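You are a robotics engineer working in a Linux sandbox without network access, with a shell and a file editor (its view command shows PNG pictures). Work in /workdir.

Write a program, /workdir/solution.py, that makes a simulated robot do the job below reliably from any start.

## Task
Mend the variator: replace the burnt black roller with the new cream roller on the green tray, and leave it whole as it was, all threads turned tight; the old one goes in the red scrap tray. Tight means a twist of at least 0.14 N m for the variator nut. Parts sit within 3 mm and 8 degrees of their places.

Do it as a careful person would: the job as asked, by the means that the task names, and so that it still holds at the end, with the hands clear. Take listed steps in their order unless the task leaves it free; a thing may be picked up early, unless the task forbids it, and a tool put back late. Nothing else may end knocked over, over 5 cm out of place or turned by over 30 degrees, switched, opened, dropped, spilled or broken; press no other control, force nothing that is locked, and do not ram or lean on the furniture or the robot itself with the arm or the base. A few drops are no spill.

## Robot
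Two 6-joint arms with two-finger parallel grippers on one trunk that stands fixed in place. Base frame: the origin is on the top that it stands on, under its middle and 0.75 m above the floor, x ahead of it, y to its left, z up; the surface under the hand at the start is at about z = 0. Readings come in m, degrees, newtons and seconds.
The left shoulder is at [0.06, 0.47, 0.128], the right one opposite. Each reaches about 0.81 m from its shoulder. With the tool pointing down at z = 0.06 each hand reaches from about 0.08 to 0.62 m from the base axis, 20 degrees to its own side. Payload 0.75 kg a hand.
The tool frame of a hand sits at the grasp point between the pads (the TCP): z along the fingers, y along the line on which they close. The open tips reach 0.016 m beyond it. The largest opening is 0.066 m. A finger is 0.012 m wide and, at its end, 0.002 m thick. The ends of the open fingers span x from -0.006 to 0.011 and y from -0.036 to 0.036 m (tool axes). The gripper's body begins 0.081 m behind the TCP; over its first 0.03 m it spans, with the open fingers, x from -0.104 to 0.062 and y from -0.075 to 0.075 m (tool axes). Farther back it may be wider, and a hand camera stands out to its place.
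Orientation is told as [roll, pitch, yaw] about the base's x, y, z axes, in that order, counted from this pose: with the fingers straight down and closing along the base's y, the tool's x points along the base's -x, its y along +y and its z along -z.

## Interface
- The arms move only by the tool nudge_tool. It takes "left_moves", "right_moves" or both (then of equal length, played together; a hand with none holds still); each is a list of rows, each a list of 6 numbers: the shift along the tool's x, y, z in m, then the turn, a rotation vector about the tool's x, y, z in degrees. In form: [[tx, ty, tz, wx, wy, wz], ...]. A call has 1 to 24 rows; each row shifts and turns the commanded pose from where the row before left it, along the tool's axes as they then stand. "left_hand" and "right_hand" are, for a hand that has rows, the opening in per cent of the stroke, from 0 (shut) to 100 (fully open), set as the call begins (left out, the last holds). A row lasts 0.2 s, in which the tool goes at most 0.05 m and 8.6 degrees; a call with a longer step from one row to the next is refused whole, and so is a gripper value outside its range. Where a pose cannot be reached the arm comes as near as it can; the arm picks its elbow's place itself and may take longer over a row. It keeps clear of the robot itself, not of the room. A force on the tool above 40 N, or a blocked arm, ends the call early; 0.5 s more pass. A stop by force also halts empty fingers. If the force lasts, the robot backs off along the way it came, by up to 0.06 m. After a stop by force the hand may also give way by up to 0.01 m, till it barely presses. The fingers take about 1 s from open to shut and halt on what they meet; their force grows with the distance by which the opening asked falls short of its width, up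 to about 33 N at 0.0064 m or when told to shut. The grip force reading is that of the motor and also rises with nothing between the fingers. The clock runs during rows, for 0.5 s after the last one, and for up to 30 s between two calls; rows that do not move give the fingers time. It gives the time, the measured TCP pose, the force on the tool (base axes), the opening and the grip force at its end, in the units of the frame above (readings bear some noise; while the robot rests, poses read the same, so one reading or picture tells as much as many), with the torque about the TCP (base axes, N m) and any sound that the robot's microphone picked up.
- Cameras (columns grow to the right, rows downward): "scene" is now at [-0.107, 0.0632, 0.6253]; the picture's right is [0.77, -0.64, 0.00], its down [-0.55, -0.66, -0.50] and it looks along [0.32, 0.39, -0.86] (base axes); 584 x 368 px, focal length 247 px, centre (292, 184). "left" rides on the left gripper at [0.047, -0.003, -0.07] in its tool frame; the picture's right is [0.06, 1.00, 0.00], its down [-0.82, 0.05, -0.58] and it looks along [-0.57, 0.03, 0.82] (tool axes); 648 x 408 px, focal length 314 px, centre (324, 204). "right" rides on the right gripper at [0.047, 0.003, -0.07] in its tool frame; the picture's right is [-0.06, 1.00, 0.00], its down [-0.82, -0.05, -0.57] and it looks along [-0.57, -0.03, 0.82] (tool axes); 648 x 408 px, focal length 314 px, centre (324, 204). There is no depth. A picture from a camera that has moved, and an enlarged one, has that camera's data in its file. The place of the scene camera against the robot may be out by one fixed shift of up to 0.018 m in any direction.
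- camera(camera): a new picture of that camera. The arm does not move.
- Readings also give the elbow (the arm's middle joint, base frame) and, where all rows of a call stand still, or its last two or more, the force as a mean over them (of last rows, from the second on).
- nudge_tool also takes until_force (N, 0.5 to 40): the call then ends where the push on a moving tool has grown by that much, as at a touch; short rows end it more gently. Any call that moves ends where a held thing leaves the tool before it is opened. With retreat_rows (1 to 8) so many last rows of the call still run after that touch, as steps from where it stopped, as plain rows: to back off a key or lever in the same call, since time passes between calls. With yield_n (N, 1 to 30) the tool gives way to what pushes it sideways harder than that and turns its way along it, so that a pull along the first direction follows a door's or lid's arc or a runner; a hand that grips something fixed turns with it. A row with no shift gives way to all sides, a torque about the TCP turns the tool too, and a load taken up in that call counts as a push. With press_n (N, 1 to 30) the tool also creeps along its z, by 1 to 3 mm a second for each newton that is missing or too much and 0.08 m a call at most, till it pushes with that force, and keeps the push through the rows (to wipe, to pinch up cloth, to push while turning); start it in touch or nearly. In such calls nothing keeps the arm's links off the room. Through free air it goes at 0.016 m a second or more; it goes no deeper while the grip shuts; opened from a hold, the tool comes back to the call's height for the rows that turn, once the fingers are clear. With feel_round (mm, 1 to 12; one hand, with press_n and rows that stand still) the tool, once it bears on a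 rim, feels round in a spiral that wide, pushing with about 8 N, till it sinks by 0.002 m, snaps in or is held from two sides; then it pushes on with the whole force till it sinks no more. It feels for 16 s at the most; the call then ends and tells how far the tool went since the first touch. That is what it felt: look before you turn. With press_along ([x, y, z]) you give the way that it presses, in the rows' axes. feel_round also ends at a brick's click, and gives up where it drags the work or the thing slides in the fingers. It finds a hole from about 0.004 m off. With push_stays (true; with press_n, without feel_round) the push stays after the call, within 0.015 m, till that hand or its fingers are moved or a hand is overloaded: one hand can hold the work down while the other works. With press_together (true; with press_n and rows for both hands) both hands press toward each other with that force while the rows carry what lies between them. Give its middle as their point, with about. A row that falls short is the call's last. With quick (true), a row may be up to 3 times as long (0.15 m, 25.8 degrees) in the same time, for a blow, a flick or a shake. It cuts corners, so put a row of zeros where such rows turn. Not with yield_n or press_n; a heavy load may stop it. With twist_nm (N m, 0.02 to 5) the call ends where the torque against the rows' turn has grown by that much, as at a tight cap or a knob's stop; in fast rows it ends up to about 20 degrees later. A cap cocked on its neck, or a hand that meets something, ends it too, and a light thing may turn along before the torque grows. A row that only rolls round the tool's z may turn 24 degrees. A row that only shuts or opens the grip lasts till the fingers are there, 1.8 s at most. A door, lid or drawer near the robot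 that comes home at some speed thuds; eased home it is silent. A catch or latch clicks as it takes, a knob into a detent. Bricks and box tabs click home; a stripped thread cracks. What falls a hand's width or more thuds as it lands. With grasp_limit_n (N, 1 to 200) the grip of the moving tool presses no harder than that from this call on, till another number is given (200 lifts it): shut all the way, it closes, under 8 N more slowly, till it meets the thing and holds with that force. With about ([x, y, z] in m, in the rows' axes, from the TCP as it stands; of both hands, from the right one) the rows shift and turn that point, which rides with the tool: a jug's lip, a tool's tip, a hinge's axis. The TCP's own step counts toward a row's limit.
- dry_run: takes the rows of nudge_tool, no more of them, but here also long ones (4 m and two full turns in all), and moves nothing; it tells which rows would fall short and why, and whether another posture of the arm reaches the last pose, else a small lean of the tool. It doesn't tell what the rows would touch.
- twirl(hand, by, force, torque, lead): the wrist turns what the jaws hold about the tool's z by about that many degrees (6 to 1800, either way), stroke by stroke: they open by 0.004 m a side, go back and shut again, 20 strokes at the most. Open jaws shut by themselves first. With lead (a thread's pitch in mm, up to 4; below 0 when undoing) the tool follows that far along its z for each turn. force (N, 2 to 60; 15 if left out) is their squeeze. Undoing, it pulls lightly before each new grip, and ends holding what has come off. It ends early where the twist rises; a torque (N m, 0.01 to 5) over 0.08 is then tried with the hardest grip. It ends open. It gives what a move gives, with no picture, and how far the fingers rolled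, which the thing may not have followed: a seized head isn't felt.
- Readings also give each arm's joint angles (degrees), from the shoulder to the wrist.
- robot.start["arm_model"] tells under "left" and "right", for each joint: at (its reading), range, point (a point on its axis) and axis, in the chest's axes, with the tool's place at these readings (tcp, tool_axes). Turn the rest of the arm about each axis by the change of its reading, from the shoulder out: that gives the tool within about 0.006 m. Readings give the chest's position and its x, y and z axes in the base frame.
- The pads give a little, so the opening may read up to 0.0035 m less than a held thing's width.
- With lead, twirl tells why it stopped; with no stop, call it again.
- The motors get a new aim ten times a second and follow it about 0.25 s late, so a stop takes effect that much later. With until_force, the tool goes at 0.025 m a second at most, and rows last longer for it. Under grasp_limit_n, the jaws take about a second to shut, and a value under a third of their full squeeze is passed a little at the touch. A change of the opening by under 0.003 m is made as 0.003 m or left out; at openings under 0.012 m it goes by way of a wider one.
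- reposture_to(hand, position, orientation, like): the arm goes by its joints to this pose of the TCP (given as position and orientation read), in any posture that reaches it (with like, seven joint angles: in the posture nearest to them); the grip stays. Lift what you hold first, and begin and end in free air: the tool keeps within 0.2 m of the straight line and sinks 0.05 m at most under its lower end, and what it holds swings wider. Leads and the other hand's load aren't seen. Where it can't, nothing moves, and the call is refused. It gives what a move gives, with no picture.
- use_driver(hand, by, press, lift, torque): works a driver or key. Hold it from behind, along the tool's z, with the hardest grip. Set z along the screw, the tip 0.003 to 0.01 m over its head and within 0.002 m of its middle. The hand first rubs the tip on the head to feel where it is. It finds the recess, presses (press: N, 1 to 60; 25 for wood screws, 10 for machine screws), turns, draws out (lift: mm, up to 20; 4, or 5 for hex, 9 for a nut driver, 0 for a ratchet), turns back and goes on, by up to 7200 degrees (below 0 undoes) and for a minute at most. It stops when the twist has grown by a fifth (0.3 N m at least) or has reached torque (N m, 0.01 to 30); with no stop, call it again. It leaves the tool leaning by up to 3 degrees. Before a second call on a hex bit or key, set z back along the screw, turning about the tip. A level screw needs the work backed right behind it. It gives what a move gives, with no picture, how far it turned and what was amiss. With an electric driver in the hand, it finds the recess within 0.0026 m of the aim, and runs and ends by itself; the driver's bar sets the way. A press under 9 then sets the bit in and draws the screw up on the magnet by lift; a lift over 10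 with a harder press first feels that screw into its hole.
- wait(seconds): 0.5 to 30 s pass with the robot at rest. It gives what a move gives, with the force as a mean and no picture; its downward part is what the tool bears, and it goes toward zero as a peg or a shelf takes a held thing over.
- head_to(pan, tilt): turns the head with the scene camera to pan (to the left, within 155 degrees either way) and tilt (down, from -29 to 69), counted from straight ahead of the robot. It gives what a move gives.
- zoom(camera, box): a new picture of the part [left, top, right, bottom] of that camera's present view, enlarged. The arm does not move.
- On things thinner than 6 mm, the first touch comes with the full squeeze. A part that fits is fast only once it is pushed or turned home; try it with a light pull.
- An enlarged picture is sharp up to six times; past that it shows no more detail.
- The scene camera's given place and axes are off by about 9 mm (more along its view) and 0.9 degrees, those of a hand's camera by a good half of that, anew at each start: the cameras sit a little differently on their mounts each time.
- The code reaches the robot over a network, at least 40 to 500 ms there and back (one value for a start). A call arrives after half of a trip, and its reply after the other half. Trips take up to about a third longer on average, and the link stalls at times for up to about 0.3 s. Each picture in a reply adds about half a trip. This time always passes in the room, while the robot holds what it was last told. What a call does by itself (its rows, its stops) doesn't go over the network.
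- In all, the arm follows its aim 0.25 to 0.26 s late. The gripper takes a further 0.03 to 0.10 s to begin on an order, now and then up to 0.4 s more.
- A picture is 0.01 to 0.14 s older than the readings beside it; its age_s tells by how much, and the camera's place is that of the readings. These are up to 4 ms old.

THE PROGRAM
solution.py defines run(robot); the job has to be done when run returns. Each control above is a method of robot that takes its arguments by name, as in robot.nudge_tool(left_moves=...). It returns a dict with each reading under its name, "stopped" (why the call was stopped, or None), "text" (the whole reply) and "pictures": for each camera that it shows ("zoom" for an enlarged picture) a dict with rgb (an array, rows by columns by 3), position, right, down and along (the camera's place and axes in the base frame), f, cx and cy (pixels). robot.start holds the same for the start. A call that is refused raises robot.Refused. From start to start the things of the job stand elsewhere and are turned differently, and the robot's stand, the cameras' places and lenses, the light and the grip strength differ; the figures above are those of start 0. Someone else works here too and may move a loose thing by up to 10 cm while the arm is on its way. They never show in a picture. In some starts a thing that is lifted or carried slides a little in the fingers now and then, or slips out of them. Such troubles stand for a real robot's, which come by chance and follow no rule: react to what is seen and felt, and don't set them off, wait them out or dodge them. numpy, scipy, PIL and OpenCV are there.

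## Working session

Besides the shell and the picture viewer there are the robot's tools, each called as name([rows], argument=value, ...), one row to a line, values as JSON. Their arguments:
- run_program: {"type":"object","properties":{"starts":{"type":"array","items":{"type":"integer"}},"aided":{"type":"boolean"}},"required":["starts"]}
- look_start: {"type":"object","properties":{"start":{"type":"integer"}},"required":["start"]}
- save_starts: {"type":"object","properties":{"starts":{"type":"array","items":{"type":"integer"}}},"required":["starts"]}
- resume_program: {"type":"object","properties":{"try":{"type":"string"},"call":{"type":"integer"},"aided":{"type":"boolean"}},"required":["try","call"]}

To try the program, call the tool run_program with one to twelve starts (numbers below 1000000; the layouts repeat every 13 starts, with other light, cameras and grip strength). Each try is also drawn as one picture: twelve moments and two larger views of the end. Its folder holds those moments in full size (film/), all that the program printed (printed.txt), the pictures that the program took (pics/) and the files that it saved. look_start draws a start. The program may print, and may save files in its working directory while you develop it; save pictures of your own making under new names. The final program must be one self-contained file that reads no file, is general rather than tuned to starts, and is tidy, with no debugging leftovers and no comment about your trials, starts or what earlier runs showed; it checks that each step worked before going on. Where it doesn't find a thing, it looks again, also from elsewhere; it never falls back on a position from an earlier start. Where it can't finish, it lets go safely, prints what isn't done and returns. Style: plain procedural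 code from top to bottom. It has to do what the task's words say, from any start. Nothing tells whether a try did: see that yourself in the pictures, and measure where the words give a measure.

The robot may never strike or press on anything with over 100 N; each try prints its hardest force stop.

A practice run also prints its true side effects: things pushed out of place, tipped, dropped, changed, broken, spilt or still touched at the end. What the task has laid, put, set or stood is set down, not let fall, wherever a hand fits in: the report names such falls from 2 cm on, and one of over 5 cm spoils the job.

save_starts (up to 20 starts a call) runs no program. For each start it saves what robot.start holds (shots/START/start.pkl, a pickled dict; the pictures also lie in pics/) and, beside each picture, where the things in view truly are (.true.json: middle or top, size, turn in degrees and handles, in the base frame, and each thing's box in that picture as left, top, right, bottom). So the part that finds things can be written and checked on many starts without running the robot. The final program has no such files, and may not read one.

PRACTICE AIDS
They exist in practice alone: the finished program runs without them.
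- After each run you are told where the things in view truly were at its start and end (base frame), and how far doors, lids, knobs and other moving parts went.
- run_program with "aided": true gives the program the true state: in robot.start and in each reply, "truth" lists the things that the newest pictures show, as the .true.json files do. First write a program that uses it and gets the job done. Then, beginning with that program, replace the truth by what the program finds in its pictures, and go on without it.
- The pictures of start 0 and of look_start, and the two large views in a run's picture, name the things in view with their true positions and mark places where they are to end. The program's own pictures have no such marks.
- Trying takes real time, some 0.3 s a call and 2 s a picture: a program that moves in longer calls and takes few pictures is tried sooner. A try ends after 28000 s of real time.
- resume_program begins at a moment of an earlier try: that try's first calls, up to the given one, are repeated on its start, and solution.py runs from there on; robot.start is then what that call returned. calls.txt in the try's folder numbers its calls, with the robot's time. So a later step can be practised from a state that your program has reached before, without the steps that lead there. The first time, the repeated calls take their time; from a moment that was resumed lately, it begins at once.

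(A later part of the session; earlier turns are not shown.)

View /tmp/s.png

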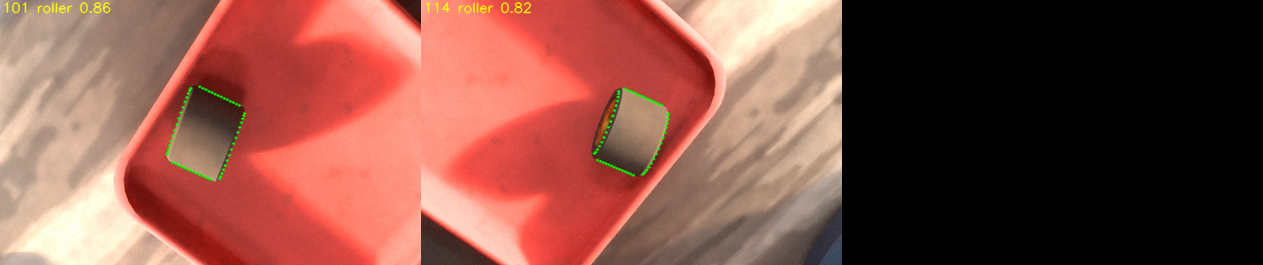

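```bash
cd /workdir && ls dev && wc -l dev/*.py | tail -30 && cat dev/f_job.py
```

```text
L
a_head.py
b_geom.py
c_arm.py
core.py
d_shapes.py
data4.pkl
dbg.py
drift.py
e1.py
e2.py
e3.py
e4.py
e5.py
e_find.py
f_job.py
final.sh
fing.pkl
h_run.py
i_final.py
kin.py
kin2.py
ld.py
lib0.py
mk.py
mk.sh
mont.py
off.py
old
showfit.py
stand.py
sub.py
t1.py
t10.py
t11.py
t12.py
t13.py
t14.py
t15.py
t16.py
t17.py
t18.py
t19.py
t2.py
t20.py
t3.py
t4.py
t5.py
t6.py
t7.py
t8.py
t9.py
tro.py
util.py
vis.py
x0.py
x1.py
x10.py
x2.py
x3.py
x4.py
x5.py
x6.py
x7.py
x8.py
x9.py
z_dev.py
    20 dev/t15.py
    12 dev/t16.py
    25 dev/t17.py
    17 dev/t18.py
    20 dev/t19.py
    63 dev/t2.py
    20 dev/t20.py
    60 dev/t3.py
    14 dev/t4.py
    18 dev/t5.py
    40 dev/t6.py
    19 dev/t7.py
    20 dev/t8.py
    13 dev/t9.py
    14 dev/tro.py
    18 dev/util.py
    82 dev/vis.py
    26 dev/x0.py
    55 dev/x1.py
    29 dev/x10.py
    25 dev/x2.py
    44 dev/x3.py
    27 dev/x4.py
    23 dev/x5.py
    19 dev/x6.py
    29 dev/x7.py
    14 dev/x8.py
    38 dev/x9.py
    22 dev/z_dev.py
  3441 total

# ---------------------------------------------------------------- looking

def on_axis(z):
    return apply(S['variator'], z * UP)


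def on_variator(p, margin=0.0):
    return np.linalg.norm(p[:2] - on_axis(0)[:2]) < 0.06 + margin


def skin_colours(pic, M, shape):
    return sample(pic['rgb'], pixels(pic, apply(inverse(camera_of(pic)) @ M, shape['skin']))).astype(float)


def has_colour(name, pic, M):
    """Tells the brass collar from other rings, and the two rollers from each other and from grey metal."""
    if name == 'collar':
        red, green, blue = skin_colours(pic, M, shape_of(name)).T
        return np.median((green - blue) / (red + 20)) > 0.2
    if kind(name) == 'roller':
        shades = skin_colours(pic, M, shape_of(name)).sum(1) / S['cream']
        return np.mean(shades > 0.62) > 0.4 if name == 'new roller' else np.mean(shades < 0.45) > 0.5
    return True


def sight(name, guess, reach, **spread):
    """A part's pose in the base frame from a new picture, how well it matches (0 to 1), and the picture."""
    pic = picture_of(name, guess, reach)
    M, quality = fit(pic, name, guess, reach, **spread)
    M = camera_of(pic) @ M
    return upright(name, M), quality - 0.04 * max(lean_of(M) - max(3, shape_of(name).get('lean', 0)), 0), pic


def see(name, guess, reach, **spread):
    M, quality, _ = sight(name, guess, reach, **spread)
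    if quality < (0.4 if 'tilt' in shape_of(name) else 0.5):
        lose(name, guess)
        raise Trouble(f'the {name} is not where it was')
    return M


def see_variator(reach=0.004, rise=0.002, lean=1.0, swing=6, least=0.55):
    """Measures anew where the variator stands and how the hand leans; returns the picture."""
    name = 'open' if 'plate' in S['off'] else 'closed'
    for spread in ((reach, rise, swing, lean), (max(reach, 0.015), max(rise, 0.004), 30, max(lean, 2.0))):
        pic = picture_of(name, S['variator'], spread[0])
        M, quality = fit(pic, name, S['variator'], *spread)
        if quality > least:
            level_by(pic, M)
            seen = camera_of(pic) @ M
            S['variator'] = standing(*apply(seen, 0.06 * UP)[:2], 0, yaw_of(seen))
            return pic
    raise Trouble('the variator is not where it was')


def over_variator(yaw, opening, height=0.125):
    travel(on_axis(CLEAR), yaw, opening)
    move(on_axis(height))
    return see_variator(0.008)


def scene_picture():
    pic = dict(S['robot'].camera(camera='scene')['pictures']['scene'])
    keep(pic)  #D
    return pic


def survey():
    """Finds the variator and the trays roughly with the scene camera, turning the head if need be."""
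    pan, tilt = S['head']
    for turn_head in (None, (pan - 15, tilt), (pan + 15, tilt - 8), (pan, tilt)):
        if turn_head:
            note(S['robot'].head_to(pan=turn_head[0], tilt=turn_head[1]))
        pic = scene_picture()
        camera = given_camera(pic)
        found = {colour: find_tray(pic, camera, colour, BENCH_MIDDLE, BENCH_REACH) for colour in ('green', 'red')}
        found['variator'] = find_stand(pic, camera, yaw_of(S['variator']))
        if all(M is not None for M in found.values()):
            S.update({name: pose(t=S['scene offset']) @ M for name, M in found.items()})
            return
    raise Trouble('the variator or a tray is not in sight')


def calibrate():
    """Measures the hand camera's place on the gripper, with the fingers at two openings."""
    for _ in range(3):
        pics = [photo()]
        move(yaw=S['yaw'] + 24, opening=0.04, rest=2)
        pics.append(photo())
        mount, quality = fit_mount(pics)
        move(opening=STROKE, rest=3)
        say('MOUNT', mm(mount[:3, 3] - NOMINAL_MOUNT[:3, 3]), quality)  #D
        if quality > 0.6:
            S['mount'], S['calibrated'] = mount, True
            return
    raise Trouble('the fingers are not made out in the picture')


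def get_bearings():
    """Finds the variator with both cameras, and the trays. A held part is put down on the way."""
    travel(*S['home'])
    survey()
    if S['held']:
        park()
    rough = on_axis(0)
    yaw = bearing(rough) - 90
    travel(rough - 0.056 * turn_z(yaw)[:, 0] + 0.19 * UP, yaw, STROKE)
    if not S['calibrated']:
        calibrate()
    see_variator(0.05, 0.008, 3.0, 30, 0.4)
    travel(on_axis(CLEAR))
    see_variator(0.012, 0.004, 2.0, 10)
    S['scene offset'] = S['scene offset'] + on_axis(0) - rough
    for colour in ('green', 'red'):
        S[colour] = pose(t=on_axis(0) - rough) @ S[colour]


def see_tray(colour):
    """Measures where a tray is, from right above it."""
    for _ in range(3):
        p = S[colour][:3, 3]
        travel(p + CLEAR * UP, roomy_yaw(p), None if S['held'] else 0.045)
        pic = photo()
        tray = find_tray(pic, camera_of(pic), colour, p, 0.04)
        if tray is None:
            break
        S[colour] = tray
        if np.linalg.norm(tray[:3, 3] - p) < 0.025:
            return tray
    raise Trouble(f'the {colour} tray is not where it was')


def is_vacant(name, spots):
    """Whether places are clear of the things that a lost part could be mistaken for."""
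    others = S['mistaken'] + [M[:2, 3] for other, M in S['loose'].items() if other != 'plate']
    if kind(name) == 'roller':
        others += [pocket(k)[:2, 3] for k in range(6) if k != S['pocket']]
    return (np.linalg.norm(spots[:, None, :2] - np.reshape(others, (-1, 2)), axis=2) > 0.013).all(1)


def resting_places(name, centre):
    """Rows of x, y, z and yaw at which a part may lie near a place: on the bench, the variator or round its shaft."""
    shape, axis = shape_of(name), on_axis(0)[:2]
    count = np.clip(round(math.radians(shape['period']) * shape['radius'] / 0.003), 1, 30)
    yaws = np.arange(count) * shape['period'] / count
    spots = grid(centre[0] + span(0.13, 0.002), centre[1] + span(0.13, 0.002), [0])
    spots[np.linalg.norm(spots[:, :2] - axis, axis=1) < 0.058, 2] = 0.033 if 'plate' in S['off'] else 0.052
    spots = spots[is_vacant(name, spots) & (np.linalg.norm(spots[:, :2] - axis, axis=1) > 0.009 + shape['radius'])]
    if name in SEAT and 'tilt' not in shape:
        spots = np.r_[spots, grid(*axis[:, None] + span(0.002, 0.001), np.arange(SEAT[name], SHAFT_TOP, 0.002))]
    return np.c_[np.repeat(spots, count, 0), np.tile(yaws, len(spots))]


def likeliest_places(name, pic):
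    """The few poses at which a part's outline best matches a picture."""
    shape, view, rows = shape_of(name), inverse(camera_of(pic)), resting_places(name, here())
    rows = rows[in_view(pic, pixels(pic, apply(view, rows[:, :3] + shape['middle'] * UP)))]
    outline = shape['outline'](np.array([0.0, 0.001, 0.2]))
    score = support(pic, view @ changes(rows), outline[::len(outline) // 50], 1.0, 0.6)
    for _ in range(3):
        best = rows[score.argmax()]
        say('  CANDIDATE', S['lies'][name], mm(best[:3]), '%.0f' % best[3], '%.2f' % score.max())  #D
        yield standing(*best)
        score[np.linalg.norm(rows[:, :2] - best[:2], axis=1) < 0.012] = 0


def judge(name, guess, reach):
    """By how much a match for a lost part is better than it needs to be, and its pose."""
    M, quality, pic = sight(name, guess, reach, rise=0.008, lean=3.0, swing=15)
    likely = has_colour(name, pic, M) and is_vacant(name, M[None, :2, 3])[0]
    return quality * likely - shape_of(name).get('sure', 0.55), M


def rank(margin, M, way):
    """The empty pocket looks much like a roller, so a match there counts for little."""
    in_pocket = way == 'roller' and np.linalg.norm(M[:2, 3] - pocket(S['pocket'])[:2, 3]) < 0.012
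    return min(margin, 0) if in_pocket else margin


def search_below(name):
    """Looks under and around the hand for a part, whichever way it lies, then checks the best matches from above."""
    pic, found = photo(), []
    for way in SHAPES:
        if way.startswith(kind(name)):
            S['lies'][name] = way
            found += [(*judge(name, guess, 0.005), way) for guess in likeliest_places(name, pic)]
    for margin, M, way in sorted(found, key=lambda match: -rank(*match))[:3]:
        say('MATCH', name, way, mm(M[:3, 3]), 'yaw %.0f margin %.2f' % (yaw_of(M), margin))  #D
        if margin > -0.05:
            S['lies'][name] = way
            travel((*M[:2, 3], CLEAR + 0.01), grip_yaw(name, M))
            margin, M = judge(name, M, 0.01)
            say('FOUND', name, way, mm(M[:3, 3]), 'yaw %.0f margin %.2f' % (yaw_of(M), margin)); parts()  #D
            if margin > 0:
                return M
    return None


def search(name):
    """Finds a lost part: from above the place where it was last known, then from all over the bench."""
    last = S['lost'][name][:2, 3]
    places = grid([0.05, 0.15, 0.25, 0.35], [0.13, 0.25, 0.37, 0.49])
    places = places[np.linalg.norm(places - SHOULDER, axis=1) > 0.17]
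    places = [last, last, *places[np.argsort(np.linalg.norm(places - last, axis=1))]]
    for k, place in enumerate(places):
        travel((*place, 0.18), bearing(place) + (-90, 90)[k % 2], STROKE)
        M = search_below(name)
        if M is not None:
            S['turned'][name] = S['turned'].get(name, 0) + yaw_of(M) - yaw_of(S['lost'].pop(name))
            S['loose'][name] = M
            return
    raise Trouble(f'the {name} is nowhere to be seen')


# ---------------------------------------------------------------- handling parts

def grip_place(name, foot, yaw, pitch=0):
    """Where the TCP has to be to grip a part."""
    tips = foot + shape_of(name)['tips'] * UP
    if on_variator(foot):
        tips[2] = max(tips[2], WALL_TOP + 0.0025)
    return tips - attitude(yaw, pitch) @ (shape_of(name)['ahead'], 0, TIP)


def grip(name, p):
    """Comes down to p and shuts the fingers on a part."""
    if not descend(p) and here()[2] > p[2] + 0.0025:
        raise Trouble(f'the fingers met something above the {name}')
    if shut() < 0.005 and name in S['loose']:
        S['mistaken'].append(p[:2])
        lose(name, S['loose'][name])
    if abs(S['width'] - shape_of(name)['width']) > 0.003:
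        raise Trouble(f'the fingers did not close on the {name}')


def hold(name, M):
    S['held'], S['in hand'] = name, inverse(pose(attitude(hand_yaw(), S['pitch']), here())) @ M
    S['off'].add(name)
    S['loose'].pop(name, None)
    S['mistaken'] = []


def take(name, M, yaw, look_again, pitch=0, spare=0.012):
    """Goes to a part at M, measures it once more from close by, and grips it."""
    above = grip_place(name, M[:3, 3], yaw, pitch) + 0.018 * UP
    move(above, yaw, pitch, step=0.015, opening=shape_of(name)['width'] + spare)
    M = look_again(M)
    grip(name, grip_place(name, M[:3, 3], yaw, pitch))
    hold(name, M)
    parts()  #D


def held_pose():
    return hand() @ S['in hand']


def look_in_hand():
    """Measures how the held part sits between the fingers."""
    name = S['held']
    for reach, swing, lean in ((0.003, 4.5, 3.0), (0.008, 12, 8.0)):
        pic = picture_of(name, held_pose(), reach + 0.002)
        M, quality = fit(pic, name, upright(name, held_pose()), reach, reach + 0.001, swing, lean)
        say('IN HAND', name, mm(S['in hand'][:3, 3]), '->', mm((S['mount'] @ M)[:3, 3]), 'lean %.1f' % lean_of(S['mount'] @ M))  #D
        parts()  #D
        if quality > 0.5:
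            S['in hand'] = S['mount'] @ M
            return
    raise Trouble(f'the {name} is not made out between the fingers')


def holding_at(foot):
    """Where the TCP has to be for the held part's foot to be at a place."""
    return foot - attitude(S['yaw'], S['pitch']) @ S['in hand'][:3, 3]


def lift(height):
    """Draws the held part straight up until its foot is at that height."""
    if not go_up(height - held_pose()[2, 3]):
        raise Trouble(f"the {S['held']} is stuck")
    if S['pitch']:
        move(pitch=0)
    else:
        look_in_hand()


def insert(aim, height, mouth, seat, yaw):
    """Fits the held part into a place until its foot is down at the seat's height.

    It is measured with its foot at height; aim() then gives the place, which it first meets at the mouth's height."""
    name, place = S['held'], aim(False)
    for _ in range(4):
        move(holding_at(place + height * UP), yaw, step=0.01)
        look_in_hand()
        if lean_of(S['in hand']) > 5:
            raise Trouble(f'the {name} is tilted in the fingers')
        place = aim(True)
        if descend(holding_at(place + (mouth + 0.002) * UP)) and not touch_down(0.006, 0.001):
            if descend(here() - (held_pose()[2, 3] - seat - 0.002) * UP, steer=False):
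                touch_down(0.008)
        say('FOOT', name, mm(held_pose()[:3, 3] - place - seat * UP)); parts()  #D
        for _ in range(2):
            if seat + 0.002 < held_pose()[2, 3] < mouth + 0.004:
                feel_in()
                say('FELT', mm(held_pose()[:3, 3] - place - seat * UP)); parts()  #D
        if abs(held_pose()[2, 3] - seat) < 0.0025:
            return
        if not go_up(height + 0.008 - held_pose()[2, 3]):
            break
    raise Trouble(f'the {name} does not go down to its seat')


def set_down(spot):
    """Stands the held part on a level place and backs off."""
    name = S['held']
    carry(spot, roomy_yaw(spot))
    move(holding_at(spot + 0.025 * UP))
    if descend(holding_at(spot + 0.003 * UP)) and not touch_down(0.02):
        raise Trouble(f'nothing was felt under the {name}')
    if held_pose()[2, 3] > spot[2] + 0.012:
        S['taken'].append(spot[:2])
        raise Trouble(f'something is in the way of the {name}')
    M = S['loose'][name] = standing(*held_pose()[:2, 3], spot[2], yaw_of(held_pose()))
    release()
    move(S['goal'] + 0.04 * UP, step=0.015)
    S['loose'][name] = see(name, M, 0.01, rise=0.004)
    parts()  #D


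def free_spot(name, near):
    """A bare place on the bench."""
    size = 0.056 if name == 'plate' else 0.02
    spots = grid(np.arange(0.02 + size, BACK - 0.11, 0.01), np.arange(0.12 + size, 0.53 - size, 0.01))
    things = [(SHOULDER, 0.195 - size), (S['variator'][:2, 3], 0.08 if name == 'plate' else 0.105)]
    things += [(S[tray][:2, 3], 0.075) for tray in ('green', 'red')] + [(p, 0.06) for p in S['taken']]
    things += [(M[:2, 3], 0.08 if other == 'plate' else 0.045) for other, M in S['loose'].items()]
    room = np.min([np.linalg.norm(spots - centre, axis=1) - radius - size for centre, radius in things], 0)
    cost = np.linalg.norm(spots - near, axis=1) + 20 * np.maximum(-room, 0)
    return np.array([*spots[cost.argmin()], 0.0])


def park():
    """Puts the held part down beside the variator."""
    if 'tilt' in shape_of(S['held']):
        tip_over()
    else:
        set_down(free_spot(S['held'], on_axis(0)[:2]))


def roomiest_yaw(p):
    """The yaw at p that turns the gripper's bulky side away from all tall things."""
    yaws = bearing(p) + np.array([-135, -90, -45, 0, 45, 90, 135])
    corners = np.array([p + grid([0.06, 0.14], [-0.075, 0.075], [0]) @ turn_z(yaw).T for yaw in yaws])[..., :2]
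    things = [(SHOULDER, 0.08), (on_axis(0)[:2], 0.06), (np.zeros(2), 0.03)]
    room = [np.linalg.norm(corners - centre, axis=2) - radius for centre, radius in things] + [BACK - corners[..., 0]]
    return yaws[np.min(room, (0, 2)).argmax()]


def yaw_on_variator(p):
    """The yaw at which the fingers keep farthest from the shaft and from the rollers in the pockets."""
    yaws = bearing(p) + span(90, 10)
    fingers = np.array([p + grid([-0.004, 0.004], [-0.016, 0.016], [0]) @ turn_z(yaw).T for yaw in yaws])[..., :2]
    things = [(on_axis(0)[:2], 0.022)]
    if 'plate' in S['off']:
        things += [(pocket(k)[:2, 3], 0.01) for k in range(6) if k != S['pocket']]
    room = [np.linalg.norm(fingers - centre, axis=2) - radius for centre, radius in things]
    return yaws[np.min(room, (0, 2)).argmax()]


def grip_yaw(name, M):
    """The hand's yaw for gripping a loose part; beside the variator, the camera is on the outer side."""
    shape, p, inward = shape_of(name), M[:3, 3], on_axis(0)[:2] - M[:2, 3]
    yaw = roomy_yaw(p)
    if 0.015 < np.linalg.norm(inward) < 0.1:
        yaw = wrist_yaw(p, math.degrees(math.atan2(inward[1], inward[0])), 180, yaw)
    if shape['period'] > 60:
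        return np.clip(wrist_yaw(p, yaw_of(M), shape['period'], yaw), bearing(p) - 165, bearing(p) + 165)
    if 'tilt' in shape:
        return yaw_on_variator(p) if on_variator(p) else roomiest_yaw(p)
    return wrist_yaw(p, yaw_of(M) + 90, 60, yaw) if name == 'nut' else yaw


def pick_up(name, pitch=0):
    M, shape = S['loose'][name], shape_of(name)
    over = on_variator(M[:3, 3])
    height = 0.125 if over else 0.075 + max(shape['tips'] - 0.0125, 0)
    travel((*M[:2, 3], height), grip_yaw(name, M), shape['width'] + 0.012)
    M = see(name, M, 0.01, rise=0.006)
    pitch, spare = (0, 0.006) if over else (pitch, 0.012)
    reach = 0.003 + pitch / 6000
    take(name, M, grip_yaw(name, M), lambda M: see(name, M, reach, rise=0.003, swing=5), pitch, spare)
    lift(SHAFT_TOP + 0.008 if on_variator(M[:3, 3], -0.04) else M[2, 3] + 0.025)


def tip_over():
    """Puts a part that had fallen over down with the hand leaning, so that it comes to lie another way."""
    name, shape = S['held'], shape_of(S['held'])
    spot = free_spot(name, FRONT)
    carry(spot, 0)
    move(pitch=max(-shape['tilt'], TIPPING))
    if descend(spot + 0.04 * UP) and not touch_down(0.035):
        raise Trouble(f'nothing was felt under the {name}')
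    parts()  #D
    lose(name, held_pose())
    release()
    go_up(0.04)
    move(pitch=0)
    search(name)


def fetch(name):
    """Picks up a loose part. One that has fallen over is set right first."""
    for _ in range(6):
        if 'tilt' not in shape_of(name):
            return pick_up(name)
        pick_up(name, max(shape_of(name)['tilt'] + TIPPING, 0))
        tip_over()
    raise Trouble(f'the {name} does not stay the right way up')


# ---------------------------------------------------------------- the nut

def see_nut(pic, foot, spread):
    """The height and yaw of the nut on the shaft; its foot is within spread of a height."""
    V, outline = inverse(camera_of(pic)) @ S['variator'], nut_top()
    rows = grid(span(0.0008, 0.0004), span(0.0008, 0.0004), foot + span(spread, 0.0005), span(30, 3))
    M, quality = refine([(pic, outline)], best_pose(pic, V, outline[::2], rows, 2.0),
                        [0.002, 0.002, 0.003, 0.1, 0.1, 3], (4, 3, 2, 2), 0.013 * UP)
    # The line of sight to the nut's top meets the shaft's axis at the true height.
    (farther, top), aside = np.linalg.lstsq(np.c_[apply(M, 0.013 * UP), -V[:3, 2]], V[:3, 3], rcond=None)[:2]
    say('NUT', mm((inverse(V) @ M)[:3, 3]), mm(top - 0.013), 'size %.3f' % (farther * np.median(S['nut sizes'])), 'aside', mm(aside ** 0.5), 'yaw %.1f' % yaw_of(camera_of(pic) @ M), 'q %.2f' % quality); parts('nut', 'pulley')  #D
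    if quality < 0.5 or aside > 0.0015 ** 2 or abs(farther - 1) > 0.04:
        raise Trouble('the nut is not seen on the shaft')
    S['nut sizes'].append(farther * np.median(S['nut sizes']))
    return top - 0.013, yaw_of(camera_of(pic) @ M)


def grip_nut(foot, end, spread):
    """Grips the nut on the shaft with the wrist near one end of its travel; returns the nut's height."""
    start = bearing(on_axis(0)) + end
    if abs(S['yaw'] - start) > 35:
        roll(S['yaw'] + 60 * round((start - S['yaw']) / 60))
    foot, yaw = see_nut(see_variator(), foot, spread)
    yaw = wrist_yaw(on_axis(0), yaw + 90, 60, start)
    p = grip_place('nut', on_axis(foot), yaw)
    move((*S['goal'][:2], min(S['goal'][2], p[2] + 0.01)), yaw)
    grip('nut', p)
    return foot


def turn_nut(by, spin=22.0, **options):
    """Turns the gripped nut, counterclockwise if positive, and follows it down; returns how far it went."""
    yaw, lower = S['yaw'], S['goal'] + PITCH * min(by, 0) / 360 * UP
    if spin > 8:
        if by < 0:
            move(lower)
        roll(yaw + by, spin, **options)
    else:
        move(lower, yaw + by, spin=spin, **options)
    return S['yaw'] - yaw


def stroke_room(sign):
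    return sign * 168 - (S['yaw'] - bearing(here()))


def let_go_of_nut():
    S['held'] = None
    move(opening=0.036, rest=2)
    move(S['goal'] + 0.022 * UP)


def unscrew_nut():
    """Ends with the nut in the hand, above the shaft."""
    over_variator(bearing(on_axis(0)) - 135, 0.036)
    foot, spread = 0.079, 0.008
    for stroke in range(16):
        foot, spread = grip_nut(foot, -135, spread), 0.002
        turned = turn_nut(48, 4.0) if foot < SEAT['nut'] + 0.001 else 0
        turned += turn_nut(stroke_room(1))
        foot = min(foot + PITCH * turned / 360, NUT_FREE + 0.0012)
        say('TURNED', turned, mm(foot))  #D
        if foot > NUT_FREE or stroke > 8:
            start = here()[2]
            hold('nut', standing(*on_axis(foot), S['yaw'] + 90))
            if go_up(0.012, 10) and here()[2] > start + 0.006:
                lift(SHAFT_TOP + 0.012)
                return
            S['off'].remove('nut')
        let_go_of_nut()
    raise Trouble('the nut does not come off')


def shaft(measure):
    if measure:
        see_variator()
    return on_axis(0)


def start_nut():
    """Sets the held nut on the shaft and gives it the first turn."""
    carry(on_axis(0), bearing(on_axis(0)) + 160)
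    insert(shaft, SHAFT_TOP + 0.014, SHAFT_TOP, NUT_FREE, S['yaw'])
    S['held'] = None
    S['off'].remove('nut')
    turn_nut(stroke_room(-1), 8.0, twist_nm=0.15)
    let_go_of_nut()


def twist():
    return S['reply']['left_wrist_torque'][2]


def tighten_nut():
    foot, spread = 0.079, 0.008
    for _ in range(16):
        foot, spread = grip_nut(foot, 135, spread), 0.002
        if foot > SEAT['nut'] + 0.002:
            foot += PITCH / 360 * turn_nut(stroke_room(-1), twist_nm=0.12)
        else:
            turn_nut(stroke_room(-1), 6.0, twist_nm=0.08)
            while stroke_room(-1) < -6 and twist() < TIGHT:
                turn_nut(-6, 3.0)
        tight = twist() >= TIGHT
        let_go_of_nut()
        if tight:
            if abs(see_nut(see_variator(), foot, 0.003)[0] - SEAT['nut']) > 0.002:
                raise Trouble('the nut binds before it is down')
            return
    raise Trouble('the nut does not get tight')


def put_on_nut():
    if 'nut' in S['off']:
        fetch('nut')
        start_nut()
    else:
        over_variator(bearing(on_axis(0)) + 135, 0.036)
    tighten_nut()


# ---------------------------------------------------------------- collar and plate

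def seat_of(name):
    return S['variator'] @ pose(t=SEAT[name] * UP)


def see_seat(name):
    see_variator()
    return seat_of(name)


def take_off(name):
    if name in S['off']:
        return
    if name == 'nut':
        unscrew_nut()
    else:
        over_variator(bearing(on_axis(0)), SHAPES[name]['width'] + 0.012)
        take(name, seat_of(name), S['yaw'], lambda _: see_seat(name))
        lift(SHAFT_TOP + 0.008)
    park()


def put_on(name):
    """The plate hides the variator while it is carried, so that is measured before."""
    if name not in S['off']:
        return
    if name == 'plate':
        over_variator(bearing(on_axis(0)), 0.04)
    fetch(name)
    yaw = bearing(on_axis(0))
    if name == 'plate':
        former = yaw_of(S['variator']) + 60 * round(S['turned'].get(name, 0) / 60)
        yaw = wrist_yaw(on_axis(0), former - yaw_of(pose(POINT_DOWN) @ S['in hand']))
    carry(on_axis(0), yaw)
    insert(lambda measure: shaft(measure and name == 'collar'), SHAFT_TOP + 0.012, SHOULDER_TOP, SEAT[name], yaw)
    release()
    S['loose'][name] = standing(*on_axis(SEAT[name]), yaw_of(held_pose()))
    go_up(0.125 - here()[2])
    S['loose'][name] = see(name, S['loose'][name], 0.004, rise=0.004, swing=15)
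    miss = inverse(seat_of(name)) @ S['loose'][name]
    say('SEATED', name, mm(miss[:3, 3]), yaw_of(miss))  #D
    if np.linalg.norm(miss[:3, 3]) > 0.004 or name == 'plate' and abs(wrap(yaw_of(miss), 60)) > 5:
        fetch(name)
        raise Trouble(f'the {name} did not sit right')
    S['off'].remove(name)
    del S['loose'][name]
    parts()  #D


# ---------------------------------------------------------------- the rollers

def pocket(k):
    return S['variator'] @ pose(turn_z(60 * k)) @ pose(t=(POCKET_RING, 0, POCKET_FLOOR))


def pocket_yaw():
    """The hand's yaw at the pocket: the camera on the outer side, unless the wrist cannot turn so far."""
    M = pocket(S['pocket'])
    yaw = wrist_yaw(M[:3, 3], yaw_of(M) + 180)
    return yaw if abs(yaw - bearing(M[:3, 3])) < 168 else wrist_yaw(M[:3, 3], yaw_of(M))


def see_pocket(measure=True):
    if measure:
        see_variator()
    return pocket(S['pocket'])


def roller_shades():
    over_variator(bearing(on_axis(0)), STROKE, CLEAR)
    pic = photo()
    shades = np.array([np.median(skin_colours(pic, pocket(k), SHAPES['roller']).sum(1)) for k in range(6)])
    say('SHADES', shades.astype(int))  #D
    return shades


def take_old_roller():
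    shades = roller_shades()
    if shades.min() > 0.7 * np.sort(shades)[1]:
        raise Trouble('no roller looks burnt')
    S['pocket'], S['cream'] = int(shades.argmin()), np.median(shades)
    travel((*pocket(S['pocket'])[:2, 3], CLEAR), pocket_yaw(), 0.027)
    take('old roller', see_pocket(), pocket_yaw(), lambda _: see_pocket())
    lift(0.06)


def in_red_tray(M, margin=0.0):
    return np.abs(apply(inverse(S['red']), M[:3, 3])[:2]).max() < 0.034 + margin


def scrap_old_roller():
    """Also serves as the check that the roller lies in the tray."""
    see_tray('red')
    if 'old roller' not in S['off']:
        take_old_roller()
    else:
        if in_red_tray(S['loose']['old roller'], 0.01):
            S['loose']['old roller'] = see('old roller', S['loose']['old roller'], 0.012, rise=0.004)
            if in_red_tray(S['loose']['old roller']):
                return
        pick_up('old roller')
    p = S['red'][:3, 3]
    carry(p, roomy_yaw(p))
    pic = photo()
    _, colours, seen = from_above(pic, camera_of(pic), p, 0.034, 0.002)
    if is_tray(colours, 'red')[seen].mean() < 0.78:
        p = see_tray('red')[:3, 3]
    set_down(p)


def fit_new_roller():
    if 'new roller' not in S['loose']:
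        tray = see_tray('green')
        S['loose']['new roller'] = see('new roller', tray, 0.02, rise=0.004, swing=90)
    fetch('new roller')
    carry(pocket(S['pocket'])[:3, 3], pocket_yaw())
    see_variator(0.008)
    insert(lambda measure: see_pocket(measure)[:3, 3] * (1, 1, 0), 0.056, WALL_TOP, POCKET_FLOOR, pocket_yaw())
    release(0.008)
    S['loose']['new roller'] = pocket(S['pocket'])
    go_up(0.03)
    M = S['loose']['new roller'] = see('new roller', see_pocket(), 0.004, rise=0.004, swing=6)
    say('SEATED roller', mm(M[:3, 3] - pocket(S['pocket'])[:3, 3]))  #D
    if np.linalg.norm(M[:3, 3] - pocket(S['pocket'])[:3, 3]) > 0.006:
        raise Trouble('the new roller does not lie in its pocket')
    del S['loose']['new roller']
    parts()  #D
```

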